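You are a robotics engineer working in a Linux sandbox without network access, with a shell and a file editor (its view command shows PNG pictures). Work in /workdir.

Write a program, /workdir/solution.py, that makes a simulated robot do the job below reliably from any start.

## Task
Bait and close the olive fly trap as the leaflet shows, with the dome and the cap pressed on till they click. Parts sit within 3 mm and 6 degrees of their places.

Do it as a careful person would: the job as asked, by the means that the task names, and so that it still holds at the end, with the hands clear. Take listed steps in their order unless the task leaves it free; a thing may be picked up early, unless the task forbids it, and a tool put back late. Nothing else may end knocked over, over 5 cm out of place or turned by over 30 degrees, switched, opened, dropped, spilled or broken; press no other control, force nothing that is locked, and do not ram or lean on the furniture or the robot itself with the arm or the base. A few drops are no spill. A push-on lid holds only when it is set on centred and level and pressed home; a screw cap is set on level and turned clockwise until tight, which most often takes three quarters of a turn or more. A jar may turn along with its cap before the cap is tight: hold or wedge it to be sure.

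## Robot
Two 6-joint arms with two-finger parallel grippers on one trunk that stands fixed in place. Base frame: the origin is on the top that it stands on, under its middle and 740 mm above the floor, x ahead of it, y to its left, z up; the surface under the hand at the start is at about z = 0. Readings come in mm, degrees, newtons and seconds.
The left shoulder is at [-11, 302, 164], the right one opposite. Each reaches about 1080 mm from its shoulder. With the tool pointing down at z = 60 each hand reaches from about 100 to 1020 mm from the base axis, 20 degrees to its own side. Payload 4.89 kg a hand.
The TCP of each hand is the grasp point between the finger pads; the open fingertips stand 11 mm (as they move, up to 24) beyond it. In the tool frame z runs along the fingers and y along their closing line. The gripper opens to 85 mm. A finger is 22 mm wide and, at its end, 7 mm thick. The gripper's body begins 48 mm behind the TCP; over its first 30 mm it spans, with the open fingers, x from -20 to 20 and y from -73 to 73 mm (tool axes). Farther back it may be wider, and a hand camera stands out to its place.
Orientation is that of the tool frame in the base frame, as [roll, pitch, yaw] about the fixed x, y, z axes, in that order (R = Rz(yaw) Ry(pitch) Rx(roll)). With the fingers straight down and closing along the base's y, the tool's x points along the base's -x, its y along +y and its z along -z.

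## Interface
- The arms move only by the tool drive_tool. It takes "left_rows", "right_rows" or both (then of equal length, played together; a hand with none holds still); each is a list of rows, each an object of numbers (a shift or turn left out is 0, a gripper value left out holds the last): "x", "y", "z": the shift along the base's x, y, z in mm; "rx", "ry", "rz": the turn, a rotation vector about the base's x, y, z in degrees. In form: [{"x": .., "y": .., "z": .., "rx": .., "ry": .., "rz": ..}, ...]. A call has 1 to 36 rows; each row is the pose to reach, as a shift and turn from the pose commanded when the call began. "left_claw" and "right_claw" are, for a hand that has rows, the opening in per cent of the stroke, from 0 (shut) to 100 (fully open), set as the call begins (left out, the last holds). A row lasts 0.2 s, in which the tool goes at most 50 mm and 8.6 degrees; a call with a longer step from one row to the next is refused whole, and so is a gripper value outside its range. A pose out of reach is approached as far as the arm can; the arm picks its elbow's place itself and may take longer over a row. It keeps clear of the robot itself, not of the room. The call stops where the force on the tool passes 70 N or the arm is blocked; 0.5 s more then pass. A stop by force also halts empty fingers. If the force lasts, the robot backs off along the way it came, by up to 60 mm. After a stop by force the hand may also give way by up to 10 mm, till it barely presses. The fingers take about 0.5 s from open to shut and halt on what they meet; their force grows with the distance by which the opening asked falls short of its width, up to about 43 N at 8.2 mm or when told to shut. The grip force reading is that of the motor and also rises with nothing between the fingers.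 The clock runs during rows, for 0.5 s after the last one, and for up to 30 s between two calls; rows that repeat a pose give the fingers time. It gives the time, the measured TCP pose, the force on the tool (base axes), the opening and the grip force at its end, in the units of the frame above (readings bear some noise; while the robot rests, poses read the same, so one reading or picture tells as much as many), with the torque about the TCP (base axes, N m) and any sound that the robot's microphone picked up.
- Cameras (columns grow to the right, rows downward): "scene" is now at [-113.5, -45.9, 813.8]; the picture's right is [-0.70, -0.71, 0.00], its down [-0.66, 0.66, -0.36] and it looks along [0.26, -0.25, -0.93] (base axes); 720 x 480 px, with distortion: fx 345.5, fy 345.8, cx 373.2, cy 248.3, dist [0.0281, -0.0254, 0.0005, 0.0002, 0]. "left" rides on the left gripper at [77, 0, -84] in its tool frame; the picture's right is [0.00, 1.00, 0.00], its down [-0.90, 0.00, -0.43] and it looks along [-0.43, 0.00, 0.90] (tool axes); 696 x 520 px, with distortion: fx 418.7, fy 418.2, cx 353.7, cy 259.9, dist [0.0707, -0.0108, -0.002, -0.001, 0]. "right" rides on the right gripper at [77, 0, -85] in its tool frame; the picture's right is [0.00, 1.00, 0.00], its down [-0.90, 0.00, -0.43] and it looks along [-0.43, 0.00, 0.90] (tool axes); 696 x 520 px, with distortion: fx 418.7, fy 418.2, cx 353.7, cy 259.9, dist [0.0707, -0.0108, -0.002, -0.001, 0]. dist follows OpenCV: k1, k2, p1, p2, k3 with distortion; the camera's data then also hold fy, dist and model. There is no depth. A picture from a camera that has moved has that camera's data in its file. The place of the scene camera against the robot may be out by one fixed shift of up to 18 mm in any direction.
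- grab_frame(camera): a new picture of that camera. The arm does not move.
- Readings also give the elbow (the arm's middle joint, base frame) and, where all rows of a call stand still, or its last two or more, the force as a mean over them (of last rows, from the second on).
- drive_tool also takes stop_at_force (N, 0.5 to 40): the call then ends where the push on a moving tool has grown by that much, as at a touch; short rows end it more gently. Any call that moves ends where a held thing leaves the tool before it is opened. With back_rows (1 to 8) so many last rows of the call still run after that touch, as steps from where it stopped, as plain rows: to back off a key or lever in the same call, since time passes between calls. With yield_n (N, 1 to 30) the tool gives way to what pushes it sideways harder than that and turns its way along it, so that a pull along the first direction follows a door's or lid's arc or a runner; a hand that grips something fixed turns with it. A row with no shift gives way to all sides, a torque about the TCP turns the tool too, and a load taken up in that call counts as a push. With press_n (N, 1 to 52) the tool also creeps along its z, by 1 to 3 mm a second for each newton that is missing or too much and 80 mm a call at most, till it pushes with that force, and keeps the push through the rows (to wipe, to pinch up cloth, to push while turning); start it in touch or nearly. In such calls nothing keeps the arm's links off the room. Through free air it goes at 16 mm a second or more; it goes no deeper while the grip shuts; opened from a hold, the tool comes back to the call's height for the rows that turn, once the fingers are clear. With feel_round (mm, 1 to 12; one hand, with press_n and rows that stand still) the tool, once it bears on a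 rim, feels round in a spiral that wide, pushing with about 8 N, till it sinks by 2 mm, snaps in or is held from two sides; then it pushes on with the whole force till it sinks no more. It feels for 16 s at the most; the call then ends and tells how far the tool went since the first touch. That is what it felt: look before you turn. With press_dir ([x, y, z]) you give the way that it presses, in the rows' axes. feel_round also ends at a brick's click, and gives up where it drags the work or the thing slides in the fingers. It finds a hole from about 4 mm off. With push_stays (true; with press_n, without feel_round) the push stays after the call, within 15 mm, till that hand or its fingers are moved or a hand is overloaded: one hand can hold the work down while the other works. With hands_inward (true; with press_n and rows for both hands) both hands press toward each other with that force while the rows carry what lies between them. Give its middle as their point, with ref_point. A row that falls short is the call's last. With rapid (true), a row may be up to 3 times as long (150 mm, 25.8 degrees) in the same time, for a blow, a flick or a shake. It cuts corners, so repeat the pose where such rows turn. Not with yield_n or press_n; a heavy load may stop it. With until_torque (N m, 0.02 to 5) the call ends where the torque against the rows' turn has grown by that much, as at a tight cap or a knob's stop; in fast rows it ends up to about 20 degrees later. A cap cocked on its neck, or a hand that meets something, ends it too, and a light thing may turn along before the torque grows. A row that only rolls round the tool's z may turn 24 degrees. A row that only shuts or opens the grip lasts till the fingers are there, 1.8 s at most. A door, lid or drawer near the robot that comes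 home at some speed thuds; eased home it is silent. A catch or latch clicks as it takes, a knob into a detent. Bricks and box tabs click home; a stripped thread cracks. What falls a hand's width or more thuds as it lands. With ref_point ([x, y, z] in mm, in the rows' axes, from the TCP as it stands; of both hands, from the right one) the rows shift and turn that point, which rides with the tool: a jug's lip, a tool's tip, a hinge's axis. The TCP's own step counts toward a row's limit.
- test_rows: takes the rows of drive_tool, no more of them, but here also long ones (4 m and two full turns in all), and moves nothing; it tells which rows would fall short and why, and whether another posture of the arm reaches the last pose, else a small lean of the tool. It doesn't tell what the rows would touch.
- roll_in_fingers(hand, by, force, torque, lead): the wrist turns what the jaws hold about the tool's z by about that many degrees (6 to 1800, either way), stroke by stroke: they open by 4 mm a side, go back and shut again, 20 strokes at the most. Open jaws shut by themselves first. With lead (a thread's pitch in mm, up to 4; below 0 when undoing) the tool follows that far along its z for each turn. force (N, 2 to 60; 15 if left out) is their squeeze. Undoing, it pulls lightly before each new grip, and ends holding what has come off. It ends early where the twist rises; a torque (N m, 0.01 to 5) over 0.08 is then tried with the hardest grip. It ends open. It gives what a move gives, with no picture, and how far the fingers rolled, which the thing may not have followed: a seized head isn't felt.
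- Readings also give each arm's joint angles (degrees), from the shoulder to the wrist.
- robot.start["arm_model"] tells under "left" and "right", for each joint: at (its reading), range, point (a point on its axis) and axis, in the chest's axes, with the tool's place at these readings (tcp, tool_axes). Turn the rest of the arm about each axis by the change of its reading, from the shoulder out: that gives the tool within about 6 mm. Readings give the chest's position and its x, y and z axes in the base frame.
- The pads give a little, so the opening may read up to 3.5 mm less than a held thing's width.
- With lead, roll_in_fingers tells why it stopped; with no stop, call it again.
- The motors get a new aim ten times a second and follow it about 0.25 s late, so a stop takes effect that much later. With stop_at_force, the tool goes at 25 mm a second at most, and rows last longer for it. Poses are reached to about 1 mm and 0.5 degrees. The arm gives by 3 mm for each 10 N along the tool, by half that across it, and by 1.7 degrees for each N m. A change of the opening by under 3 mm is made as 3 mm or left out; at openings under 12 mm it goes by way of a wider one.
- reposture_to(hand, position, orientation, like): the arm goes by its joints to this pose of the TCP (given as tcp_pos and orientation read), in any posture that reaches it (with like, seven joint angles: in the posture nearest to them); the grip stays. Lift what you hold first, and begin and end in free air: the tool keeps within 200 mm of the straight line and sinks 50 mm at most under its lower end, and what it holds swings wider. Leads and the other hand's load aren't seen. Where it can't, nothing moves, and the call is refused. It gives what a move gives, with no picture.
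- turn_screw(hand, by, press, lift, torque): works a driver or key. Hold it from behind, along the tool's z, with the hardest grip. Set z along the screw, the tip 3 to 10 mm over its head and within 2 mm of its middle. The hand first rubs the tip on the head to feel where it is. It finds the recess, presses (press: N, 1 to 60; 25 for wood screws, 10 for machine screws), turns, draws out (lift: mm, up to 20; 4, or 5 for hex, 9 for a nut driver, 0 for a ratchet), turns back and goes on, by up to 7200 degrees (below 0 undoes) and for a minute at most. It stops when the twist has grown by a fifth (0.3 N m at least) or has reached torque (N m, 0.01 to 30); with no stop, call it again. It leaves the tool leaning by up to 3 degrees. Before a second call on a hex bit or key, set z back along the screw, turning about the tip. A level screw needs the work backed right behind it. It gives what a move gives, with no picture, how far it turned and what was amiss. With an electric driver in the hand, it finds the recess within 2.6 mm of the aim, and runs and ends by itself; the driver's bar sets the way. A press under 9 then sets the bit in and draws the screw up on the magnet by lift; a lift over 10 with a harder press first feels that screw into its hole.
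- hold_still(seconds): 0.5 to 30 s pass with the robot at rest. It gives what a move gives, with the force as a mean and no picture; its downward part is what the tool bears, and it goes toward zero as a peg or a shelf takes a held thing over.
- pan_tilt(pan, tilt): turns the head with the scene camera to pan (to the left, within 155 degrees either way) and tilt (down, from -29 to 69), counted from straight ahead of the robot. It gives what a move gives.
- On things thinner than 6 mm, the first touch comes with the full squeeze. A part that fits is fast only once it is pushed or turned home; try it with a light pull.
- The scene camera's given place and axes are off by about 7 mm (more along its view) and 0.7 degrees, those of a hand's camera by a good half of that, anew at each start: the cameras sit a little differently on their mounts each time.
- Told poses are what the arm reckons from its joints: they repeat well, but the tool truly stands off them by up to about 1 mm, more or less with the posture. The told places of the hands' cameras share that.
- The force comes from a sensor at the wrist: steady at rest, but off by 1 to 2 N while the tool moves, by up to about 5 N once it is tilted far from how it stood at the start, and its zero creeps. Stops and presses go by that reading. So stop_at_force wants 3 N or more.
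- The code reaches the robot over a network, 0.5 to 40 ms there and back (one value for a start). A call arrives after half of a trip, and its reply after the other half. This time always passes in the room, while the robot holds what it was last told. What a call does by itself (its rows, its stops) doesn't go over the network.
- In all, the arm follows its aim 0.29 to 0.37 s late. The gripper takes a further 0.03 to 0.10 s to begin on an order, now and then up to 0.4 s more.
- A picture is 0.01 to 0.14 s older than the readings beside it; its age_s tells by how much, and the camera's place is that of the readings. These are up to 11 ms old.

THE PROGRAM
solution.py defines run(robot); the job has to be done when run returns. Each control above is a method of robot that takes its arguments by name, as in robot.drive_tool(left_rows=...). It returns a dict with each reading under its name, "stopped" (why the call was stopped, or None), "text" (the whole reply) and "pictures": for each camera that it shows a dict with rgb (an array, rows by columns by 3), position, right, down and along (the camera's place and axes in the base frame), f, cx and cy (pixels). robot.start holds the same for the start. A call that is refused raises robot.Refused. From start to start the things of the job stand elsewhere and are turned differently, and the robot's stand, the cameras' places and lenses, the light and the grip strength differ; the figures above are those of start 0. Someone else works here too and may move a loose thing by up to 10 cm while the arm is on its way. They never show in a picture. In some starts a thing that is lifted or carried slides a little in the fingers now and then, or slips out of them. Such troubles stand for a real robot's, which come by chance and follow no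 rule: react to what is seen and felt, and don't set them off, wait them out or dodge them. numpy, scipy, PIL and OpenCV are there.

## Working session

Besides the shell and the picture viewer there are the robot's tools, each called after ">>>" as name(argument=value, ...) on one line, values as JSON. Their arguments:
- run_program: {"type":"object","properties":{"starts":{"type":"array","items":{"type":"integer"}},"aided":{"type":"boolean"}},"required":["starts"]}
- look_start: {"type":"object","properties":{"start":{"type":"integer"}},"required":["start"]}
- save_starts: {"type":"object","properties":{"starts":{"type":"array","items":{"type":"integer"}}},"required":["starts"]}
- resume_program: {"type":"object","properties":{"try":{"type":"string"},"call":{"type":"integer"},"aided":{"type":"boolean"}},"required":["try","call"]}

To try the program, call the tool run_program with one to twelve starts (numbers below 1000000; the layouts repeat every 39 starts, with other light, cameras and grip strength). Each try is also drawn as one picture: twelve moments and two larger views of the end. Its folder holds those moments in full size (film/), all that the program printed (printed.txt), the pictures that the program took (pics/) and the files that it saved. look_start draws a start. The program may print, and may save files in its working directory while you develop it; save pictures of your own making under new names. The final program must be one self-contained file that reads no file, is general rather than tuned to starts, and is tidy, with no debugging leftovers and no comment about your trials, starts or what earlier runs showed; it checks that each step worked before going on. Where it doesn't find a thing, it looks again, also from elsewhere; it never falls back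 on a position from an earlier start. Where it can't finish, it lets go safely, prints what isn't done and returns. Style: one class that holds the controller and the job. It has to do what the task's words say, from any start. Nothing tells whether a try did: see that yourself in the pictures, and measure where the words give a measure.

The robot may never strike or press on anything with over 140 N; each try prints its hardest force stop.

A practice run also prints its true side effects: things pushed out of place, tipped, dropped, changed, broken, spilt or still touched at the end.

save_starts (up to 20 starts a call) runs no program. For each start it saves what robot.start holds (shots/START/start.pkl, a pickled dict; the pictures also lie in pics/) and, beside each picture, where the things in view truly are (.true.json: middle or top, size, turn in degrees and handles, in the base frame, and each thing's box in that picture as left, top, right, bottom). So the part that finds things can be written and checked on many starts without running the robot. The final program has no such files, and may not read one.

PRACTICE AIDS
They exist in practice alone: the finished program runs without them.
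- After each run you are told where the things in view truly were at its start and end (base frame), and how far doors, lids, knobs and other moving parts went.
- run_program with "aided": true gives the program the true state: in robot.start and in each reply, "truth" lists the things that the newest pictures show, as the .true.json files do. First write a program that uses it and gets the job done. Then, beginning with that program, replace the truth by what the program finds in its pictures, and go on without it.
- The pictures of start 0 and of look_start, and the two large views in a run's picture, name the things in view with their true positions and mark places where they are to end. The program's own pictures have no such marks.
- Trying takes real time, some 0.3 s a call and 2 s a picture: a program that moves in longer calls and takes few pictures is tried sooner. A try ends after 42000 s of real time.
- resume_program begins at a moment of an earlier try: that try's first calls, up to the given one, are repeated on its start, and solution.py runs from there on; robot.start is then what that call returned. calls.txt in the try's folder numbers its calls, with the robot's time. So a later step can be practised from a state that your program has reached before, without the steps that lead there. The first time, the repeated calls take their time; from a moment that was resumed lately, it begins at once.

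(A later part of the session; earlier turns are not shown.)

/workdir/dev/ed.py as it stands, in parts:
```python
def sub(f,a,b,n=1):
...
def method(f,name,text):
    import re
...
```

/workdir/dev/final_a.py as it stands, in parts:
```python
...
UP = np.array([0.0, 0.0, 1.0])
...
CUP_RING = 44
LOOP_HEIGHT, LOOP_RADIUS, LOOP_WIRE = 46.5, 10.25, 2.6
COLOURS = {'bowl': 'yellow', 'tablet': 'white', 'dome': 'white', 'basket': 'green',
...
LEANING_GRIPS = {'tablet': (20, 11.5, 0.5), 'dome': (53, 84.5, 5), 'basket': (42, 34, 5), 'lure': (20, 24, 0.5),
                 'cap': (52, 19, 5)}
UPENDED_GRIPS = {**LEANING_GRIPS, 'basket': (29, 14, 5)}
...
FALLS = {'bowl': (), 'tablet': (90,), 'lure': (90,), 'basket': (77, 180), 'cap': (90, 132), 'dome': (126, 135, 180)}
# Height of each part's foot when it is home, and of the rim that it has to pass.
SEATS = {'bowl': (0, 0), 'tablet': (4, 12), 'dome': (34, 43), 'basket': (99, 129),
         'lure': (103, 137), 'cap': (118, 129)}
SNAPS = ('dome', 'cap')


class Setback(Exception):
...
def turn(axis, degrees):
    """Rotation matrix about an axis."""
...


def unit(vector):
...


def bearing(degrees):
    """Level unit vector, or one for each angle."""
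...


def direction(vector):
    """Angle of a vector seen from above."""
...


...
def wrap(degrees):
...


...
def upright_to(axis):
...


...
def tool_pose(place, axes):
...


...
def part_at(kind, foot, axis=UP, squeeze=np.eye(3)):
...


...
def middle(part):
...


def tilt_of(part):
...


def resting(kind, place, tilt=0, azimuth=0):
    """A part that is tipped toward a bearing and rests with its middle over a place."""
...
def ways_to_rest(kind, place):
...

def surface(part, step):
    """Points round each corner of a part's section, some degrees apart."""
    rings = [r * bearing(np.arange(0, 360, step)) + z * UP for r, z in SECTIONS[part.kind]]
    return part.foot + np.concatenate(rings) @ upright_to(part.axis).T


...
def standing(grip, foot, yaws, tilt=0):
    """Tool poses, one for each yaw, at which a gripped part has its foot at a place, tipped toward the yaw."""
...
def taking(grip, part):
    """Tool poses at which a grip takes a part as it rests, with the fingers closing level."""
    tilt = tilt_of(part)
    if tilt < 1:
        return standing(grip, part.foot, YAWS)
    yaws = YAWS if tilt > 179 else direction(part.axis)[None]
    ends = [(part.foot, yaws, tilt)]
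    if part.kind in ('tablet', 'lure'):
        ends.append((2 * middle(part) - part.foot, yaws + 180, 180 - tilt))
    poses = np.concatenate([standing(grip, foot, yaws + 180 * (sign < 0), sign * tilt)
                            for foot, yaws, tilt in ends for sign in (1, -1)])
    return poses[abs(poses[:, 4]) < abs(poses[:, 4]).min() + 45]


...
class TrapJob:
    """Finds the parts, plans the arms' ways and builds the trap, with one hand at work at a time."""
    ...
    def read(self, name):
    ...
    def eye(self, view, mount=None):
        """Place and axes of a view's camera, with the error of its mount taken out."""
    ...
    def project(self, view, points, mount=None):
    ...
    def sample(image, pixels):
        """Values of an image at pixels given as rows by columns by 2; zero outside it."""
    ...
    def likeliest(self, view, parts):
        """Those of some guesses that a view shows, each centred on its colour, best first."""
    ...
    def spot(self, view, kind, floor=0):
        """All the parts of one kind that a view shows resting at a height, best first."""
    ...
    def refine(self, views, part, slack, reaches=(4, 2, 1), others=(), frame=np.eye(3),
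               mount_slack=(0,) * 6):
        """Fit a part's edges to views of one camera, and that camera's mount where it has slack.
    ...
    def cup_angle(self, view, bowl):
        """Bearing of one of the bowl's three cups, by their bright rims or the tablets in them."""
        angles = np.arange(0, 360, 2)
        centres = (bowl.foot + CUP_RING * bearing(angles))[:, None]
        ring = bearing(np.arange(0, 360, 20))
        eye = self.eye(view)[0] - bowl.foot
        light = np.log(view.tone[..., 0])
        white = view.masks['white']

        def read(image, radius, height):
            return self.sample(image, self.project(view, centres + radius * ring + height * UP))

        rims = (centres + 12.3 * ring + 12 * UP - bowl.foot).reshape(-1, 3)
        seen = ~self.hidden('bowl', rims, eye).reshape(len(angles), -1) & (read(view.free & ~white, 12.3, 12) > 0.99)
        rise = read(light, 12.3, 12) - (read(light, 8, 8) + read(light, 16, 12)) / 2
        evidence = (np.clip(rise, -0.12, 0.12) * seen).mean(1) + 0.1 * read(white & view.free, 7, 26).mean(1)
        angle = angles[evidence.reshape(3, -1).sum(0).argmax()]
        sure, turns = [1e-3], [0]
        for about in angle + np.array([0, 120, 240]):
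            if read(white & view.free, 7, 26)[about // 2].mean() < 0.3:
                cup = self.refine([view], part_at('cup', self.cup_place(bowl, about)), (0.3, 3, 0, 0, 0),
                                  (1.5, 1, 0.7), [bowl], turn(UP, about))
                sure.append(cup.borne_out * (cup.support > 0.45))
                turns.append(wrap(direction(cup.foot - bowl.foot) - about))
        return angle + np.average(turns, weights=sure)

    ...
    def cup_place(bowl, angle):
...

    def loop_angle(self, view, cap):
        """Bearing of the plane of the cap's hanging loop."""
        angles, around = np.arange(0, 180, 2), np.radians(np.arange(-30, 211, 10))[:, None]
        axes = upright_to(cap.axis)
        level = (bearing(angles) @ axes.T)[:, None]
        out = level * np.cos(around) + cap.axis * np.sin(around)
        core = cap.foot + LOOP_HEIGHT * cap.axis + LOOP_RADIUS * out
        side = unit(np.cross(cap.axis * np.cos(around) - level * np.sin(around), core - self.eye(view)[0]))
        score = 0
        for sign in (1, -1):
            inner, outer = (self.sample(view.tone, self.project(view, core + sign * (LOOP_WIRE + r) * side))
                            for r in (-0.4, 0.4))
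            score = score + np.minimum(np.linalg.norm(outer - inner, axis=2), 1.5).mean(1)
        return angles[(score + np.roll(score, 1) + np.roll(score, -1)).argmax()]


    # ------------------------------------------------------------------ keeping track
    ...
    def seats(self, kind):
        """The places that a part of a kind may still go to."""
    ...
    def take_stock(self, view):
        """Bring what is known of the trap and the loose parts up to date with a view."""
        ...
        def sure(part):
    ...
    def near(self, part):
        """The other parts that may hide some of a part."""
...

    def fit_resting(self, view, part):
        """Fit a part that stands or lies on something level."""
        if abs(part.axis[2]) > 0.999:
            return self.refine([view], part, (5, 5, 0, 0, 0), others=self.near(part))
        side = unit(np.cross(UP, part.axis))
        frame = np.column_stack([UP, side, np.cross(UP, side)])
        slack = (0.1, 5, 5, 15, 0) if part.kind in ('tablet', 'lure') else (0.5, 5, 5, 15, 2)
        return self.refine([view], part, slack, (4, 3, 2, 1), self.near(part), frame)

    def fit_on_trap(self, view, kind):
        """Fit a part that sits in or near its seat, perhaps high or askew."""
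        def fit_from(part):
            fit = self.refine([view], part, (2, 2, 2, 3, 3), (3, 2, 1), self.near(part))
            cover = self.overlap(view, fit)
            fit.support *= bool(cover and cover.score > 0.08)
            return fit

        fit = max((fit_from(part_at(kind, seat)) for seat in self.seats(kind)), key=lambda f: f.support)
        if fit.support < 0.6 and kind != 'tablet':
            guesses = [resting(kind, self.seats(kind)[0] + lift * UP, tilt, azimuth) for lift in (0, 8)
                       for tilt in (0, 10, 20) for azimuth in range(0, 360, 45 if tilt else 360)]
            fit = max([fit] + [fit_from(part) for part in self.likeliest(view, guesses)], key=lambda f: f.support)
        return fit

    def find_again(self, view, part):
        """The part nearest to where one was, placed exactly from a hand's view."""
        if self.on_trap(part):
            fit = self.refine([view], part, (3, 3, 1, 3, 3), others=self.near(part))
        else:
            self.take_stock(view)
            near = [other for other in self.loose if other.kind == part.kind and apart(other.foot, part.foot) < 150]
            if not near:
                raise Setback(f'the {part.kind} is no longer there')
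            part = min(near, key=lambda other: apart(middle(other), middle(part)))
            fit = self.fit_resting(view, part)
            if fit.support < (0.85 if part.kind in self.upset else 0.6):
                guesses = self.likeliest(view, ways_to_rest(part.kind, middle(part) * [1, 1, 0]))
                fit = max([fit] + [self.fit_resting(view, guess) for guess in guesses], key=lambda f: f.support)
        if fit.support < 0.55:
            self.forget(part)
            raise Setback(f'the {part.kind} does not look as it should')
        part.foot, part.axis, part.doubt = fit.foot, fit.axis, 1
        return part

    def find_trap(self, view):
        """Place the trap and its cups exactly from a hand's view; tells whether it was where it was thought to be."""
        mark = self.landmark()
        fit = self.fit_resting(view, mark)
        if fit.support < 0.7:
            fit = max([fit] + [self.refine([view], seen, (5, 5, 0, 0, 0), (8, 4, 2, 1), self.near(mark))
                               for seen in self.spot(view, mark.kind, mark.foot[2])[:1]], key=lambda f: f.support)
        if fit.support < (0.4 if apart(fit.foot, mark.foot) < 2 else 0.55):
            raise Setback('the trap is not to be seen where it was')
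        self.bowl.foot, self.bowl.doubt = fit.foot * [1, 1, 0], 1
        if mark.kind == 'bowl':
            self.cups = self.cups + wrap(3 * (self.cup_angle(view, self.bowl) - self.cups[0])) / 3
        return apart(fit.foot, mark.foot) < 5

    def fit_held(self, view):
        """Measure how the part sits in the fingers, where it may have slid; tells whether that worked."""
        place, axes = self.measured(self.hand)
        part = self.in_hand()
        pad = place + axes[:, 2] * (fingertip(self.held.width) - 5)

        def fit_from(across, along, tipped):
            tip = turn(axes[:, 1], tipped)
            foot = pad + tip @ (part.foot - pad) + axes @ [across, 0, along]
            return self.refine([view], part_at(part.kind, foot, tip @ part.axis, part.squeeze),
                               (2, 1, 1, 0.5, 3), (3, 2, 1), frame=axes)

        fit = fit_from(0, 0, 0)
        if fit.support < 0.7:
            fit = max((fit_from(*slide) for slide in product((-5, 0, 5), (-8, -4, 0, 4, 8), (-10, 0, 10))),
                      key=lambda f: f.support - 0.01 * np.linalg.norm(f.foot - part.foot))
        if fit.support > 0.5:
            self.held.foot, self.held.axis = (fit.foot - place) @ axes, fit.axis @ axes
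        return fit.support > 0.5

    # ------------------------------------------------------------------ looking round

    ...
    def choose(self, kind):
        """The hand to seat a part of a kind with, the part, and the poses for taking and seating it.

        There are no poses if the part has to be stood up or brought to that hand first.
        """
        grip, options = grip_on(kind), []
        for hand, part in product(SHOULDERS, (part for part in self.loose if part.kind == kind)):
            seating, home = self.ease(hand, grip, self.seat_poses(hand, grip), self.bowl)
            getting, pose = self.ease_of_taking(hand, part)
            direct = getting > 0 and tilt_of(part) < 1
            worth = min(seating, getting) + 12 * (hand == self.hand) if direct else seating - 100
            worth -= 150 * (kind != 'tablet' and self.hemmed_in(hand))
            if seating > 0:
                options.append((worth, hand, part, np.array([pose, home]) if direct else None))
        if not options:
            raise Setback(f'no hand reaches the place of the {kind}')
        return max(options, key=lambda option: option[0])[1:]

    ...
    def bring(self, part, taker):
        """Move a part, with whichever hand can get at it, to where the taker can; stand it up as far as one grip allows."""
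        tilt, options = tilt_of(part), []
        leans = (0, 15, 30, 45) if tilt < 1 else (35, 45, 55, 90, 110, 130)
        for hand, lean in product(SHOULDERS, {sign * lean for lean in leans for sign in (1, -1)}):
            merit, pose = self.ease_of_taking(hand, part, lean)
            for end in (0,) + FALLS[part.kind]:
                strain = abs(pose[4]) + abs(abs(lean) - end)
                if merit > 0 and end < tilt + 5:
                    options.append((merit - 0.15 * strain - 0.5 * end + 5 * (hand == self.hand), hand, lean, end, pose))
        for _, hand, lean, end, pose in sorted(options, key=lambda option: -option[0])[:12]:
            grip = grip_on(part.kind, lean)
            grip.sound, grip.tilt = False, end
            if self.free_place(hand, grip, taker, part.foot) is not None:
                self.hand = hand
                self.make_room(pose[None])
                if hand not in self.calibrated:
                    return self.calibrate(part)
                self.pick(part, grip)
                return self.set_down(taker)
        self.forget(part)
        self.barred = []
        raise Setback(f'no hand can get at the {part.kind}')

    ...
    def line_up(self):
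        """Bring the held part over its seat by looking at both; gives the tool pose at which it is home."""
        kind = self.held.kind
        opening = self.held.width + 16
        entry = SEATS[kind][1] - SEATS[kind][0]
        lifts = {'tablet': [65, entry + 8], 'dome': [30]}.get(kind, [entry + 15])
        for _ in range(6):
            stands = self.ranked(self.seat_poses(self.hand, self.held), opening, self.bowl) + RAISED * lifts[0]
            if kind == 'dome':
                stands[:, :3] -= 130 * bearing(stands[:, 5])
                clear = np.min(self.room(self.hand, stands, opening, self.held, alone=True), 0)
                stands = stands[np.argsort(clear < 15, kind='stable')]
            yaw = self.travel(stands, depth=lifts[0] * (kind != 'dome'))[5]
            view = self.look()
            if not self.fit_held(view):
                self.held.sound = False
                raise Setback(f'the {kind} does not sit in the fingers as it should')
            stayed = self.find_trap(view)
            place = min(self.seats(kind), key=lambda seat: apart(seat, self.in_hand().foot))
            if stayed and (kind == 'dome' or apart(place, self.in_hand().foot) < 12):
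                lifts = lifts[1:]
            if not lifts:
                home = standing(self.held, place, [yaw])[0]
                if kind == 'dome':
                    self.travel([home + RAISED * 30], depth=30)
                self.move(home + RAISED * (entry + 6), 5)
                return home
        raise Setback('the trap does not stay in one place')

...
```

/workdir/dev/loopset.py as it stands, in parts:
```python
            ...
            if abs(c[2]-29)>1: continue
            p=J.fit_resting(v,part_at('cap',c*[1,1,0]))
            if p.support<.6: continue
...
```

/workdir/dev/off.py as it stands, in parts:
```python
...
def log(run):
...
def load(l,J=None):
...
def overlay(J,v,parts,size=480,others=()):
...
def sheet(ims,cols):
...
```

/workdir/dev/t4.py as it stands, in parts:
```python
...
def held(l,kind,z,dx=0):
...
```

View /workdir/dev/sheet.jpg

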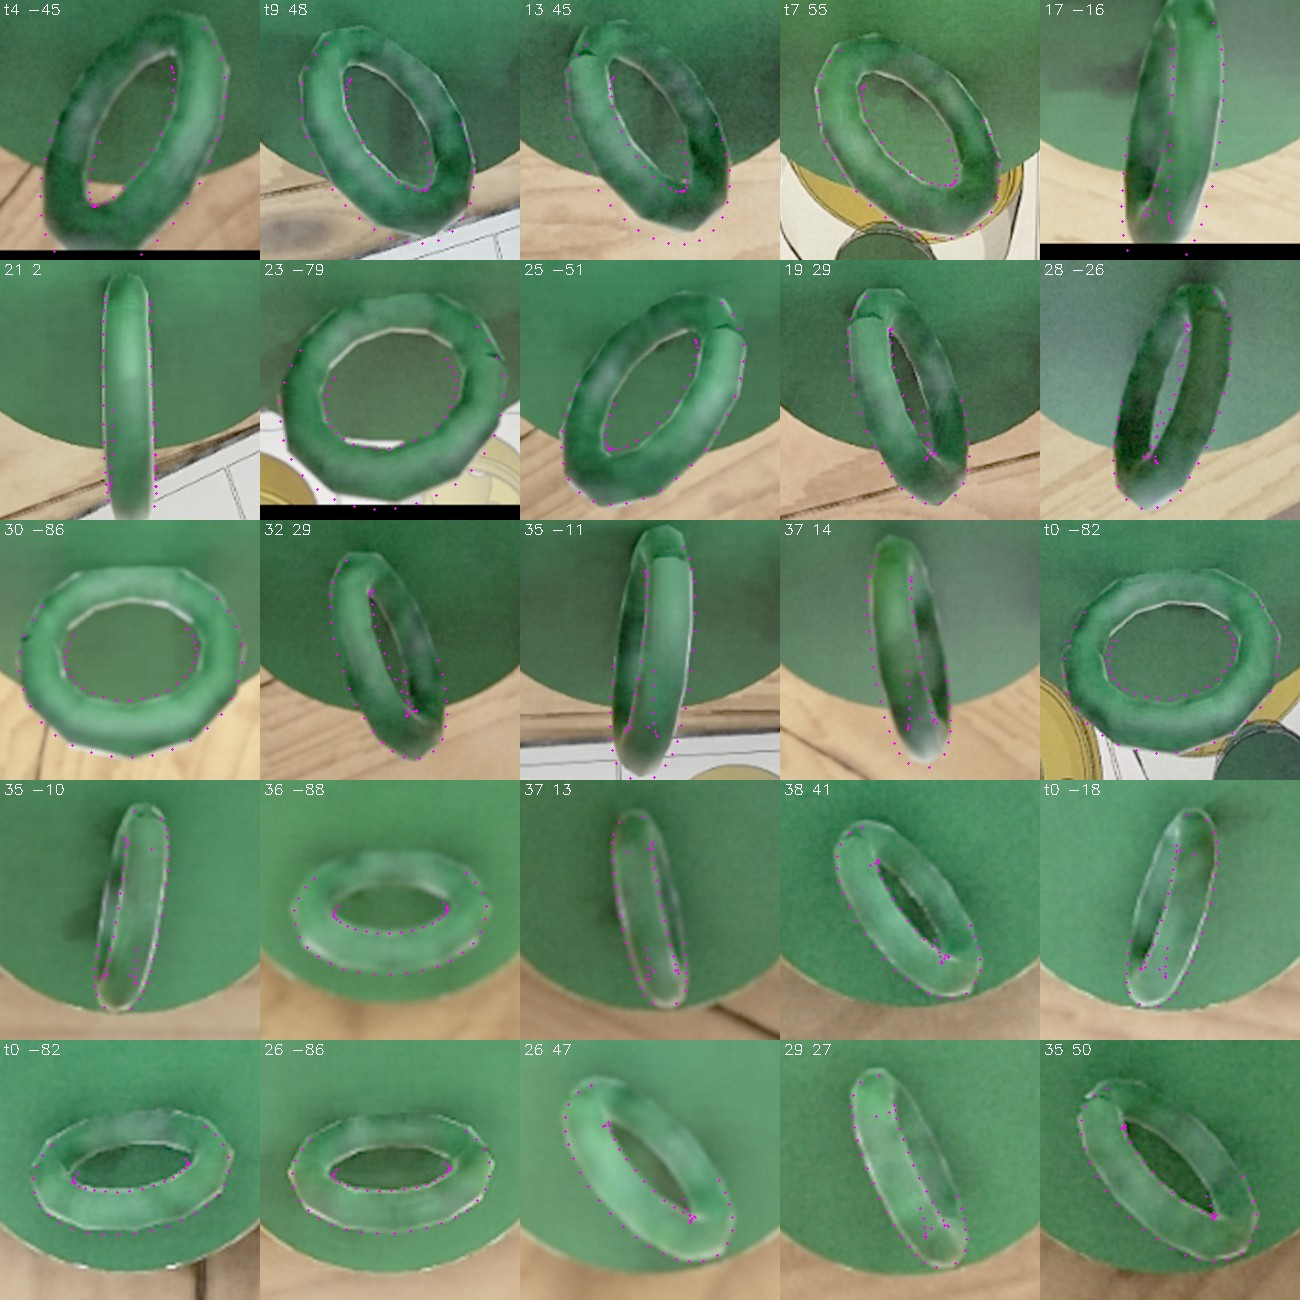

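```bash
cd /workdir/dev; cat > looptry.py <<'E'
from off import *
S=pickle.load(open('loopset.pkl','rb')); J=TrapJob.__new__(TrapJob)
for s in S: s['v'].tone=s['v'].tone.astype(np.float32)
def loop_angle(self,view,cap,H=46,R=10.2,W=2.6,d=0.35,clip=1.0,sh=0.8,poly=True,lo=0,sq=True,sm=2,ns=5):
    angles=np.arange(0,180,1.0)
    corners=np.radians(np.arange(0,361,30))
    ring=np.stack([np.cos(corners),np.sin(corners)],1)
    spots=np.linspace(ring[:-1],ring[1:],7)[1::2].reshape(-1,2); ways=np.tile(np.diff(ring,axis=0),(3,1))
    if not poly: spots=unit(spots); ways=spots[:,::-1]*[-1,1]
    keep=spots[:,1]>-1+lo; spots,ways=spots[keep],ways[keep]
    axes=upright_to(cap.axis); 
    if sq: axes=cap.squeeze@axes
    plane=np.stack([bearing(angles),np.tile(UP,(180,1))],1)@axes.T
    core=cap.foot+H*cap.axis+R*spots@plane
    side=unit(np.cross(ways@plane,core-self.eye(view)[0]))
    pix=np.array([[self.project(view,core+sg*(W+r)*side) for sg in (1,-1)] for r in (-d,d)]).transpose(0,2,1,3,4).reshape(2,180,-1,2)
    scale=view.focus[0]/np.linalg.norm(core[0,0]-view.place)
    sc=[]
    for dx,dy in product(np.linspace(-sh,sh,ns),repeat=2):
        a,b=(self.sample(view.tone,p+scale*np.array([dx,dy])) for p in pix)
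        sc.append(np.minimum(np.linalg.norm(a-b,axis=2),clip).mean(1))
    sc=np.max(sc,0); sc=sum(np.roll(sc,k) for k in range(-sm,sm+1))
    return angles[sc.argmax()]
def ev(f,**k):
    e=[]
    for s in S:
        J.mounts=s['mounts']; e.append((f(J,s['v'],s['p'],**k)-s['true']+90)%180-90)
    e=np.array(e); h=np.array([s['held'] for s in S])
    print(k,'| table rms %.1f max %.1f | held rms %.1f max %.1f'%(np.sqrt((e[~h]**2).mean()),abs(e[~h]).max(),np.sqrt((e[h]**2).mean()),abs(e[h]).max()),flush=True)
    return e
if __name__=='__main__':
    ev(TrapJob.loop_angle); ev(loop_angle)
    for k in ([dict(H=h) for h in (45.5,46.5)]+[dict(R=r) for r in (9.9,10.5)]+[dict(W=w) for w in (2.3,2.45,2.8)]+[dict(d=x) for x in (.25,.5)]+[dict(clip=x) for x in (.6,1.6)]+[dict(sh=x) for x in (0,.4,1.2)]+[dict(poly=False),dict(lo=.3),dict(sq=False),dict(sm=4)]): ev(loop_angle,**k)
E
python3 looptry.py
```

```text
{} | table rms 11.6 max 78.0 | held rms 11.5 max 55.0
{} | table rms 2.3 max 7.0 | held rms 18.9 max 64.0
{'H': 45.5} | table rms 2.5 max 7.0 | held rms 5.7 max 17.0
{'H': 46.5} | table rms 2.1 max 7.0 | held rms 18.9 max 61.0
{'R': 9.9} | table rms 4.7 max 24.0 | held rms 8.1 max 16.0
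{'R': 10.5} | table rms 2.3 max 10.0 | held rms 2.9 max 8.0
{'W': 2.3} | table rms 1.7 max 4.0 | held rms 4.4 max 12.0
{'W': 2.45} | table rms 1.9 max 4.0 | held rms 9.6 max 57.0
{'W': 2.8} | table rms 2.5 max 10.0 | held rms 14.0 max 74.0
{'d': 0.25} | table rms 2.4 max 7.0 | held rms 5.2 max 11.0
{'d': 0.5} | table rms 13.9 max 88.0 | held rms 14.5 max 64.0
{'clip': 0.6} | table rms 13.7 max 88.0 | held rms 15.9 max 63.0
{'clip': 1.6} | table rms 2.3 max 7.0 | held rms 13.6 max 61.0
{'sh': 0} | table rms 13.3 max 88.0 | held rms 19.8 max 54.0
{'sh': 0.4} | table rms 1.7 max 4.0 | held rms 20.4 max 74.0
{'sh': 1.2} | table rms 4.5 max 25.0 | held rms 5.8 max 13.0
{'poly': False} | table rms 1.9 max 5.0 | held rms 3.1 max 6.0
{'lo': 0.3} | table rms 2.4 max 7.0 | held rms 16.6 max 64.0
{'sq': False} | table rms 2.3 max 7.0 | held rms 18.3 max 60.0
{'sm': 4} | table rms 2.1 max 6.0 | held rms 16.3 max 62.0
```

```bash
cd /workdir/dev; cat > looptry2.py <<'E'
from looptry import *
import io,contextlib
def cost(k):
    with contextlib.redirect_stdout(io.StringIO()): e=ev(loop_angle,**k)
    return np.sqrt((np.minimum(abs(e),20)**2).mean())
k=dict(H=46,R=10.3,W=2.4,d=.25,clip=1.0,sh=.8,poly=sys.argv[1]=='1',sm=3)
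steps=dict(H=.3,R=.15,W=.1,d=.05,clip=.4,sh=.2,sm=1); best=cost(k)
for it in range(3):
    for n,st in steps.items():
        for sg in (1,-1):
            while True:
                q=dict(k); q[n]=round(q[n]+sg*st,2)
                if q[n]<=0: break
                c=cost(q)
                if c<best-.01: best,k=c,q
                else: break
    e=ev(loop_angle,**k)
print([(s['run'],s['held'],round(s['rel']),x) for s,x in zip(S,e) if abs(x)>3])
E
export OMP_NUM_THREADS=1; timeout 550 python3 looptry2.py 0 > l0.txt & timeout 550 python3 looptry2.py 1 > l1.txt; wait; cat l0.txt l1.txt
```

```text
{'H': 46.9, 'R': 10.6, 'W': 2.4, 'd': 0.2, 'clip': 1.0, 'sh': 0.8, 'poly': False, 'sm': 3} | table rms 1.1 max 3.0 | held rms 1.1 max 3.0
{'H': 46.3, 'R': 10.6, 'W': 2.4, 'd': 0.15, 'clip': 1.0, 'sh': 0.8, 'poly': False, 'sm': 3} | table rms 1.0 max 4.0 | held rms 1.0 max 2.0
{'H': 46.3, 'R': 10.6, 'W': 2.3, 'd': 0.15, 'clip': 1.0, 'sh': 1.0, 'poly': False, 'sm': 3} | table rms 1.0 max 3.0 | held rms 0.9 max 2.0
[]
{'H': 46.6, 'R': 10.9, 'W': 2.4, 'd': 0.15, 'clip': 1.0, 'sh': 0.8, 'poly': True, 'sm': 3} | table rms 1.0 max 4.0 | held rms 1.0 max 3.0
{'H': 46.0, 'R': 10.9, 'W': 2.5, 'd': 0.1, 'clip': 1.8, 'sh': 0.8, 'poly': True, 'sm': 3} | table rms 0.7 max 2.0 | held rms 0.9 max 2.0
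{'H': 46.0, 'R': 10.9, 'W': 2.5, 'd': 0.1, 'clip': 1.8, 'sh': 0.8, 'poly': True, 'sm': 3} | table rms 0.7 max 2.0 | held rms 0.9 max 2.0
[]
```

```bash
cd /workdir/dev; cat > e11.py <<'E'
from ed import *
sub(0,"LOOP_HEIGHT, LOOP_RADIUS, LOOP_WIRE = 46.5, 10.25, 2.6","LOOP_HEIGHT, LOOP_RADIUS, LOOP_WIRE = 46.1, 10.65, 2.4")
method(2,'loop_angle','''
    def loop_angle(self, view, cap):
        """Bearing of the plane of the cap's hanging loop."""
        plane = np.stack([bearing(np.arange(180)), np.tile(UP, (180, 1))], 1) @ (cap.squeeze @ upright_to(cap.axis)).T
        out, along = (bearing(np.arange(5, 360, 10) + start)[:, :2] @ plane for start in (0, 90))
        core = cap.foot + LOOP_HEIGHT * cap.axis + LOOP_RADIUS * out
        side = unit(np.cross(along, core - self.eye(view)[0]))
        edges = [self.project(view, np.concatenate([core + side * wire, core - side * wire], 1))
                 for wire in (LOOP_WIRE - 0.13, LOOP_WIRE + 0.13)]
        slips = np.linspace(-0.9, 0.9, 5) * view.focus[0] / np.linalg.norm(core[0, 0] - view.place)
        score = 0
        for slip in product(slips, slips):
            inner, outer = (self.sample(view.tone, edge + slip) for edge in edges)
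            score = np.maximum(score, np.minimum(np.linalg.norm(outer - inner, axis=2), 1.5).mean(1))
        return sum(np.roll(score, step) for step in range(-3, 4)).argmax()
''')
sub(3,"""            self.held.foot, self.held.axis = (fit.foot - place) @ axes, fit.axis @ axes
""","""            self.held.foot, self.held.axis = (fit.foot - place) @ axes, fit.axis @ axes
            if part.kind == 'cap':
                self.held.loop = self.loop_angle(view, fit) - tool_pose(place, axes)[5]
""")
sub(3,"""                home = standing(self.held, place, [yaw])[0]
""","""                if kind == 'cap':
                    yaw += wrap(6 * (self.cups[0] + 90 - self.held.loop - yaw)) / 6
                home = standing(self.held, place, [yaw])[0]
""")
E
python3 e11.py; python3 - <<'E'
from looptry import *
ev(TrapJob.loop_angle)
import glob
for run in sorted(glob.glob('/workdir/runs/02[1-5]_start*')):
    try: L=pickle.load(open(run+'/log.pkl','rb'))
    except Exception: continue
    o=[]
    for l in L:
        t=[x for x in l['truth'] or [] if x['name']=='fly trap bowl']
        if t and l['job']['held']:
            key=[k for k in t[0] if 'turn' in k or 'yaw' in k][0]
            o.append(f"{l['job']['held'].kind[0]}{(l['job']['cups'][0]-t[0][key]-30+60)%120-60:.0f}")
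    print(run[-11:],' '.join(o))
E
```

```text
{} | table rms 1.3 max 5.0 | held rms 0.9 max 2.0
022_start16 t0 t0 t0 t0 t-0 t-0 d0 b0 l0 c0
022_start17 t1 t1 t1 t1 t1 t1 d0 b2 l2 c2
022_start18 t-0 t-0 t-0 t-0 t0 t0 d0 b2 l2 c2
022_start19 t0 t0 t0 t0 t0 t0 t0 t0 t0 t0 t0 t0 t0 t0 t0 t0 t0 t0 t0 t0 t0 t0 t0 t0 t0 t0 t0 t0 t0 t0 t0 t0 t0 t0 t0 t0 t0 t0 t0 t0 t0 t0 t0 t0 t0 t0 t0 t0
022_start21 t0 t0 t-0 t-0 t0 t0 t-0 d0 b0 l0 l0 c0
022_start22 t0 t0 t0 t0 t-0 t-0 d0 b0 l0 c0
022_start23 t0 t-0 t0 t0 t-0 t0 d0 b0 l0 c0
022_start24 t-1 t-1 t-1 t-1 t-0 t-0 t-0 t-0 t-0 t-0 t-0 d-1 d-1 d-1 d-1 b-1 l-1 c-1
022_start25 t0 t0 t1 t1 t1 t1 l1 d1 b1 l1 c1
022_start27 t-1 t-1 t-1 t-1 t-1 t-1 c0 b0 d0 d0 d0 d0 d0 b-2 l-2 c-2
024_start19 t0 t0 t0 t0 t0 t0 t0 d-1 b-3 l-3 c-3
024_start26 t-0 t-0 t1 t1 t-0 t-0 d0 b1 l1 c1
024_start28 t-0 t-0 t-0 t-0 t-1 t-1 d0 b-3 l-3 c-3
024_start29 t-0 t-0 t-0 t-0 t-0 t-0 d0 b-2 l-2 c-2
024_start30 t-0 t-0 t-0 t-0 t0 t-0 d0 b-1 l-1 c-1
024_start31 t-0 t-0 t-0 t-0 t-0 t-0 d0 b-2 l-2 c-2
024_start32 t0 t0 t0 t0 t-1 t-1 c-1 d-1 b3 l3 c3
024_start33 t-0 t0 t-0 t-0 t-1 t-1 d-2 b0 l0 c0
024_start35 t1 t1 t1 t1 t-0 t-0 d1 b3 l3 c3
024_start36 t-0 t-0 t-0 t-0 t-1 t-1 d-2 b0 l0 c0
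024_start37 t0 t0 t-0 t-0 t0 t0 d0 b0 l0 c0
024_start38 t-0 t-0 t1 t1 t1 t1 l0 c0 d0 b-2 l-2 c-2
/025_start0 t-1 t-1 t0 t0 t0 t0 d2 b-38 l-38 l-38 c-38
025_start17 
025_start26 t-0 t-0 t-1 t-1 t-1 t-1 t-1 d-0 b-0 b-0 l-0 l-0 c-0 c-0 c-0 c-0 c-0
025_start29 t-0 t-0 t-0 t-0 t-0 t-0 t-0 d-2 b2 b2 b2 l2 l2 c2 c2 c2 c2 c2 c2 c2 c2 c2 c2
025_start30 t-0 t-0 t0 t0 t-0 t-0 t-0
025_start35 t1 t1 t1 t1 t-0 t-0 d-1 b1 b1 b1 b1 b1 b1 b1 l1
```

```bash
cd /workdir/dev; python3 - <<'E'
from off import *
L=log('025_start0'); ims=[]
for i,l in enumerate(L):
    if len(l['job']['done'])==3 and l['cam']!='scene' and len(L[i+1]['job']['done'])>=3 and (l['job']['cups']!=L[i+1]['job']['cups']).any():
        print(i,l['job']['cups'],L[i+1]['job']['cups'],l['job']['held'] and l['job']['held'].kind)
        J,v=load(l); ims.append(np.ascontiguousarray(v.rgb[:,:,::-1]))
sheet(ims,2)
E
```

```text
47 [ 54. 174. 294.] [ 14. 134. 254.] dome
```

View /workdir/dev/sheet.jpg

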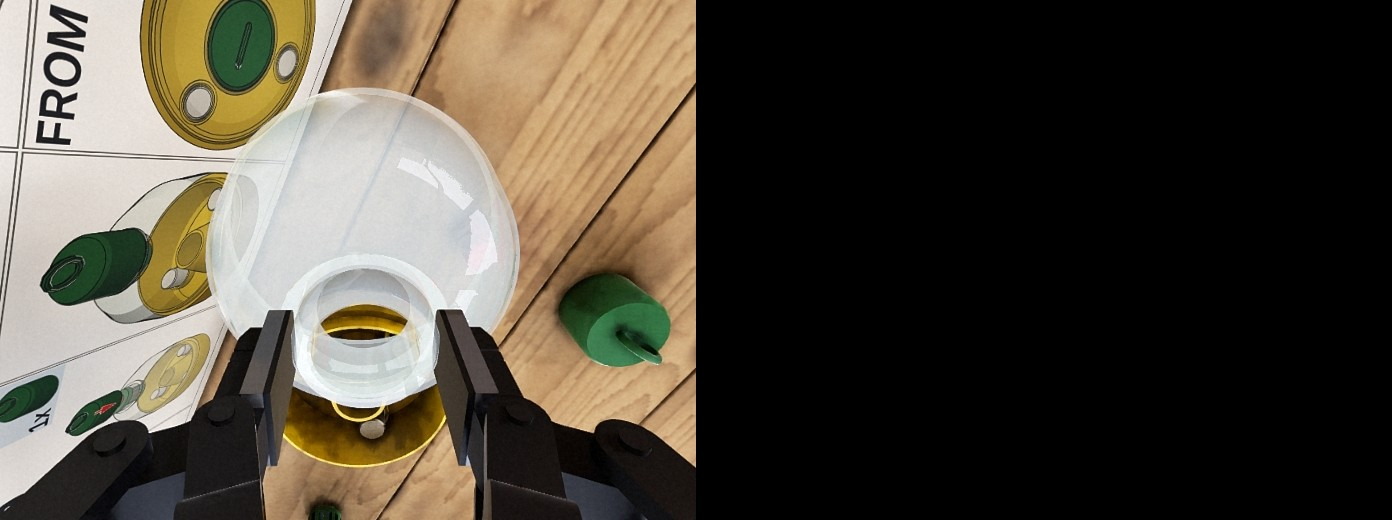

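```bash
cd /workdir/dev; cat > e12.py <<'E'
from ed import *
sub(2,"""            if read(white & view.free, 7, 26)[about // 2].mean() < 0.3:
                cup = self.refine([view], part_at('cup', self.cup_place(bowl, about)), (0.3, 3, 0, 0, 0),
                                  (1.5, 1, 0.7), [bowl], turn(UP, about))
                sure.append(cup.borne_out * (cup.support > 0.45))
                turns.append(wrap(direction(cup.foot - bowl.foot) - about))
""","""            filled = read(white & view.free, 7, 26)[about // 2].mean() > 0.3
            guess = part_at('tablet' if filled else 'cup', self.cup_place(bowl, about))
            fit = self.refine([view], guess, (0.3, 3, 0, 0, 0), (1.5, 1, 0.7), [bowl], turn(UP, about))
            sure.append(fit.borne_out * (fit.support > 0.45) * (0.02 if filled else 1))
            turns.append(wrap(direction(fit.foot - bowl.foot) - about))
""")
sub(3,"""        if mark.kind == 'bowl':
            self.cups""","""        if mark.kind == 'bowl' and not (self.held and self.held.kind == 'dome'):
            self.cups""")
E
python3 e12.py; python3 - <<'E'
from off import *
import glob
for run in sorted(glob.glob('/workdir/runs/02[45]_start*')):
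    try: L=pickle.load(open(run+'/log.pkl','rb'))
    except Exception: continue
    o=[]
    for i,l in enumerate(L[:-1]):
        t=[x for x in l['truth'] or [] if x['name']=='fly trap bowl']; n=L[i+1]['job']
        if t and l['cam']!='scene' and 'dome' not in l['job']['done'] and n['bowl'] and n['bowl'].doubt==1 and (l['job']['cups']!=n['cups']).any() and not (l['job']['held'] and l['job']['held'].kind=='dome'):
            key=[k for k in t[0] if 'turn' in k or 'yaw' in k][0]
            J,v=load(l); J.mounts=n['mounts']
            o.append(f"{len(l['job']['done'])}{'h' if J.held else '.'}:{(J.cup_angle(v,n['bowl'])-t[0][key]-30+60)%120-60:.1f}")
    print(run[-11:],' '.join(o))
E
```

```text
024_start19 0.:0.1 0h:0.1 0h:0.2 0.:0.2 1h:0.1 1h:-0.1 1.:0.1 2.:0.2 2h:0.3 2h:0.2 2.:0.9
024_start26 0.:-0.2 0h:-0.3 0h:-0.2 0.:0.8 1h:0.7 1h:0.9 1.:0.1 2.:-0.2 2h:-0.4 2h:0.0 2.:-0.4
024_start28 0.:-0.3 0h:-0.3 0h:-0.4 0.:-0.4 1h:-0.3 1h:-0.5 1.:-0.7 2h:-0.6 2h:-0.4
024_start29 0.:-0.1 0h:-0.2 0h:-0.2 0.:-0.1 1h:-0.2 1h:-0.2 1.:-0.2 2h:-0.2 2h:-0.1 2.:0.1
024_start30 0.:-0.3 0h:-0.3 0h:-0.3 0.:-0.3 1h:-0.3 1h:-0.4 1.:-0.4 2.:0.0 2h:-0.2 2h:-0.3 2.:0.6
024_start31 0.:-0.2 0h:-0.2 0h:-0.2 0.:-0.2 1.:-0.2 1h:-0.1 1h:0.0 1.:-0.1 2h:-0.1 2h:-0.2
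024_start32 0.:0.1 0h:0.1 0h:0.1 0.:0.1 1h:0.1 1h:0.3 1.:0.3 2.:-0.6 2h:-0.7 2h:-1.0 2.:-0.8
024_start33 0.:-0.2 0h:0.0 0h:-0.1 0.:-0.1 1.:-0.5 1h:-0.5 1h:-0.5 1.:-0.6 2h:-0.6 2h:-2.6
024_start35 0.:0.7 0h:0.8 0h:0.7 0.:0.7 1h:0.8 1h:0.9 1.:0.7 2.:-0.4 2h:-0.4 2h:0.1 2.:-2.0
024_start36 0.:-0.2 0h:-0.2 0h:-0.2 0.:-0.3 1h:-0.3 1h:-0.4 1.:-0.6 2h:-0.6 2h:-0.6 2.:-0.8
024_start37 0.:0.3 0h:0.5 0h:0.5 0.:-0.4 1h:-0.4 1h:-0.3 1.:0.5 2h:0.5 2h:0.3
024_start38 0.:-0.1 0h:-0.0 0h:-0.0 0.:0.1 1.:0.6 1h:0.6 1h:0.7 1.:0.6 2h:0.5 2h:0.6 2.:0.3
/025_start0 0.:-0.5 0h:-0.5 0h:-0.5 0.:-0.4 1.:0.2 1h:0.1 1h:0.2 1.:0.5 2h:0.5 2h:0.3 2.:0.3 2.:0.2
025_start17 
025_start26 0.:-0.2 0h:-0.2 0h:-0.2 0.:-0.2 1.:-0.8 1h:-0.8 1h:-0.7 1.:-0.6 2h:-0.6 2h:-0.6 2.:-0.4
025_start29 0.:-0.3 0h:-0.3 0h:-0.2 0.:-0.1 1h:-0.2 1h:-0.1 1.:-0.2 2h:-0.1 2h:0.0
025_start30 0.:-0.1 0h:-0.2 0h:-0.1 0.:-0.1 1.:0.0 1h:0.0 1h:0.1 1.:-0.0 2h:-0.0 2h:0.1
025_start35 0.:0.9 0h:0.9 0h:0.9 0.:0.9 1h:1.0 1h:1.1 1.:0.8 2.:-0.3 2h:-0.2 2h:-0.3 2.:-0.7
```

```bash
cd /workdir/dev; cat > e13.py <<'E'
from ed import *
sub(0,"""                 'cap': (52, 19, 5)}""","""                 'cap': (52, 22, 12)}""")
sub(0,"""# Height of each part's foot""","""# Up to this tilt a part is only propped up by something, and can be gripped along its axis.
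PROPPED = 40
# Height of each part's foot""")
sub(0,"""def surface(part, step):""","""def ways_to_lean(kind, place):
    return [resting(kind, place, tilt, azimuth) for tilt in (10, 22) for azimuth in range(0, 360, 45)]


def best_fit(fits):
    return max(fits, key=lambda fit: fit.support)


def surface(part, step):""")
method(3,'fit_resting','''
    def fit_resting(self, view, part):
        """Fit a part that stands, lies or is propped up."""
        if abs(part.axis[2]) > 0.999:
            return self.refine([view], part, (5, 5, 0, 0, 0), others=self.near(part))
        side = unit(np.cross(UP, part.axis))
        frame = np.column_stack([UP, side, np.cross(UP, side)])
        lift, tip = (3, 6) if tilt_of(part) < PROPPED else (0.1, 0) if part.kind in RODS else (0.5, 2)
        return self.refine([view], part, (lift, 5, 5, 15, tip), (4, 3, 2, 1), self.near(part), frame)
''')
sub(0,"SNAPS = ('dome', 'cap')\n","SNAPS = ('dome', 'cap')\nRODS = ('tablet', 'lure')\n")
sub(0,"if part.kind in ('tablet', 'lure'):","if part.kind in RODS:")
sub(3,"""        fit = max((fit_from(part_at(kind, seat)) for seat in self.seats(kind)), key=lambda f: f.support)
        if fit.support < 0.6 and kind != 'tablet':
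            guesses = [resting(kind, self.seats(kind)[0] + lift * UP, tilt, azimuth) for lift in (0, 8)
                       for tilt in (0, 10, 20) for azimuth in range(0, 360, 45 if tilt else 360)]
            fit = max([fit] + [fit_from(part) for part in self.likeliest(view, guesses)], key=lambda f: f.support)
""","""        fit = best_fit(fit_from(part_at(kind, seat)) for seat in self.seats(kind))
        if fit.support < 0.6 and kind != 'tablet':
            places = [self.seats(kind)[0] + lift * UP for lift in (0, 8)]
            guesses = [part for place in places for part in [part_at(kind, place)] + ways_to_lean(kind, place)]
            fit = best_fit([fit] + [fit_from(part) for part in self.likeliest(view, guesses)])
""")
sub(3,"""            if fit.support < (0.85 if part.kind in self.upset else 0.6):
                guesses = self.likeliest(view, ways_to_rest(part.kind, middle(part) * [1, 1, 0]))
                fit = max([fit] + [self.fit_resting(view, guess) for guess in guesses], key=lambda f: f.support)
""","""            fallen, place = part.kind in self.upset, middle(part) * [1, 1, 0]
            if fit.support < (0.85 if fallen else 0.6):
                guesses = self.likeliest(view, ways_to_rest(part.kind, place))
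                fit = best_fit([fit] + [self.fit_resting(view, guess) for guess in guesses])
            if fit.support < 0.7 and fallen and part.kind not in RODS:
                fits = [self.fit_resting(view, guess) for guess in self.likeliest(view, ways_to_lean(part.kind, place))]
                fit = best_fit([fit] + [f for f in fits if tilt_of(f) > 4 and f.support > fit.support + 0.1])
""")
sub(3,"""            fit = max([fit] + [self.refine([view], seen, (5, 5, 0, 0, 0), (8, 4, 2, 1), self.near(mark))
                               for seen in self.spot(view, mark.kind, mark.foot[2])[:1]], key=lambda f: f.support)
""","""            fit = best_fit([fit] + [self.refine([view], seen, (5, 5, 0, 0, 0), (8, 4, 2, 1), self.near(mark))
                                    for seen in self.spot(view, mark.kind, mark.foot[2])[:1]])
""")
sub(3,"direct = getting > 0 and tilt_of(part) < 1","direct = getting > 0 and tilt_of(part) < PROPPED")
sub(3,"leans = (0, 15, 30, 45) if tilt < 1 else","leans = (0, 15, 30, 45) if tilt < PROPPED else")
E
python3 e13.py; grep -n "LOOK\|!!" ../runs/025_start30/dbg.txt | sed -n 38,75p | cut -c1-200
```

```text
247:LOOK 35 left #155 bowl[356,-160,22] tablet[221,-60,11] tablet[366,-203,15] tablet[388,-129,15] basket[225,-247,19] lure[85,-258,22] dome[281,-362,48] cap[408,-453,29]
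251:LOOK 36 left #158 bowl[356,-160,22] tablet[221,-60,11] tablet[366,-203,15] tablet[388,-129,15] basket[225,-247,19] lure[85,-258,22] dome[281,-362,48] cap[408,-453,29]
262:LOOK 37 left #166 bowl[356,-160,22] tablet[313,-148,80] tablet[366,-203,15] tablet[388,-129,15] basket[225,-247,19] lure[85,-258,22] dome[281,-362,48] cap[408,-453,29]
268:LOOK 38 left #169 bowl[356,-160,22] tablet[313,-148,31] tablet[366,-203,15] tablet[388,-129,15] basket[225,-247,19] lure[85,-258,22] dome[281,-362,48] cap[408,-453,29]
286:LOOK 39 left #182 bowl[357,-160,22] tablet[314,-148,15] tablet[367,-204,15] tablet[389,-129,15] basket[225,-247,19] lure[85,-258,22] dome[281,-362,48] cap[408,-453,29]
290:LOOK 40 scene #184 bowl[357,-160,22] tablet[314,-148,15] tablet[367,-204,15] tablet[389,-129,15] basket[225,-247,19] lure[85,-258,22] dome[281,-362,48] cap[408,-453,29]
295:LOOK 41 left #187 bowl[357,-160,22] tablet[314,-148,15] tablet[367,-204,15] tablet[389,-129,15] basket[225,-247,19] lure[85,-258,22] dome[281,-362,48] cap[408,-453,29]
299:LOOK 42 left #190 bowl[357,-160,22] tablet[314,-148,15] tablet[389,-129,15] basket[225,-247,19] lure[85,-258,22] dome[281,-362,48] cap[408,-453,29]
311: !! seat INJECTED dome early
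312: !! advance INJECTED dome early
315:LOOK 43 left #200 bowl[356,-160,22] tablet[314,-147,15] tablet[367,-203,15] tablet[389,-129,15] basket[225,-247,19] lure[85,-258,22] dome[390,-249,70] cap[408,-453,29]
317:LOOK 44 scene #202 bowl[356,-160,22] tablet[314,-147,15] tablet[367,-203,15] tablet[389,-129,15] basket[225,-247,19] lure[85,-258,22] dome[390,-249,70] cap[408,-453,29]
320:LOOK 45 scene #204 bowl[356,-160,22] tablet[314,-147,15] tablet[367,-203,15] tablet[389,-129,15] basket[225,-247,19] lure[85,-258,22] dome[390,-249,70] cap[408,-453,29]
326:LOOK 46 left #207 bowl[356,-160,22] tablet[314,-147,15] tablet[367,-203,15] tablet[389,-129,15] basket[225,-247,19] lure[85,-258,22] dome[390,-249,70] cap[408,-453,29]
355: !! pick the dome does not look as it should
356: !! bring the dome does not look as it should
357: !! advance the dome does not look as it should
360:LOOK 47 left #210 bowl[356,-160,22] tablet[314,-147,15] tablet[367,-203,15] tablet[389,-129,15] basket[225,-247,19] lure[85,-258,22] dome[390,-249,70] cap[408,-453,29]
362:LOOK 48 scene #212 bowl[356,-160,22] tablet[314,-147,15] tablet[367,-203,15] tablet[389,-129,15] basket[225,-247,19] lure[85,-258,22] dome[390,-249,70] cap[408,-453,29]
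365:LOOK 49 scene #214 bowl[356,-160,22] tablet[314,-147,15] tablet[367,-203,15] tablet[389,-129,15] basket[225,-247,19] lure[85,-258,22] dome[390,-249,70] cap[408,-453,29]
370:LOOK 50 left #217 bowl[356,-160,22] tablet[314,-147,15] tablet[367,-203,15] tablet[389,-129,15] basket[225,-247,19] lure[85,-258,22] dome[390,-249,70] cap[408,-453,29]
399: !! pick the dome does not look as it should
400: !! advance the dome does not look as it should
403:LOOK 51 left #220 bowl[356,-160,22] tablet[314,-147,15] tablet[367,-203,15] tablet[389,-129,15] basket[225,-247,19] lure[85,-258,22] dome[390,-249,70] cap[408,-453,29]
405:LOOK 52 scene #222 bowl[356,-160,22] tablet[314,-147,15] tablet[367,-203,15] tablet[389,-129,15] basket[225,-247,19] lure[85,-258,22] dome[390,-249,70] cap[408,-453,29]
408:LOOK 53 scene #224 bowl[356,-160,22] tablet[314,-147,15] tablet[367,-203,15] tablet[389,-129,15] basket[225,-247,19] lure[85,-258,22] dome[390,-249,70] cap[408,-453,29]
413:LOOK 54 left #227 bowl[356,-160,22] tablet[314,-147,15] tablet[367,-203,15] tablet[389,-129,15] basket[225,-247,19] lure[85,-258,22] dome[390,-249,70] cap[408,-453,29]
442: !! pick the dome does not look as it should
443: !! advance the dome does not look as it should
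446:LOOK 55 left #230 bowl[356,-160,22] tablet[314,-147,15] tablet[367,-203,15] tablet[389,-129,15] basket[225,-247,19] lure[85,-258,22] dome[390,-249,70] cap[408,-453,29]
448:LOOK 56 scene #232 bowl[356,-160,22] tablet[314,-147,15] tablet[367,-203,15] tablet[389,-129,15] basket[225,-247,19] lure[85,-258,22] dome[390,-249,70] cap[408,-453,29]
451:LOOK 57 scene #234 bowl[356,-160,22] tablet[314,-147,15] tablet[367,-203,15] tablet[389,-129,15] basket[225,-247,19] lure[85,-258,22] dome[390,-249,70] cap[408,-453,29]
456:LOOK 58 left #237 bowl[356,-160,22] tablet[314,-147,15] tablet[367,-203,15] tablet[389,-129,15] basket[225,-247,19] lure[85,-258,22] dome[390,-249,70] cap[408,-453,29]
485: !! pick the dome does not look as it should
486: !! advance the dome does not look as it should
489:LOOK 59 left #240 bowl[356,-160,22] tablet[314,-147,15] tablet[367,-203,15] tablet[389,-129,15] basket[225,-247,19] lure[85,-258,22] dome[390,-249,70] cap[408,-453,29]
491:LOOK 60 scene #242 bowl[356,-160,22] tablet[314,-147,15] tablet[367,-203,15] tablet[389,-129,15] basket[225,-247,19] lure[85,-258,22] dome[390,-249,70] cap[408,-453,29]
494:LOOK 61 scene #244 bowl[356,-160,22] tablet[314,-147,15] tablet[367,-203,15] tablet[389,-129,15] basket[225,-247,19] lure[85,-258,22] dome[390,-249,70] cap[408,-453,29]
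```

```bash
cd /workdir/dev; python3 - <<'E'
from off import *
L=log('025_start30'); ims=[]
for i in (43,46,47,50,54,58):
    J,v=load(L[i]); J.take_stock(v); d=[p for p in J.loose if p.kind=='dome']
    t=time.time()
    try: p=J.find_again(v,d[0]); print(i,middle(p),tilt_of(p),direction(p.axis),time.time()-t)
    except Exception as e: print(i,repr(e)); p=d[0] if d else J.bowl
    ims.append(overlay(J,v,[p],420))
sheet(ims,3)
E
```

```text
43 Setback('the dome does not look as it should')
46 Setback('the dome does not look as it should')
47 Setback('the dome does not look as it should')
50 Setback('the dome does not look as it should')
54 Setback('the dome does not look as it should')
58 Setback('the dome does not look as it should')
```

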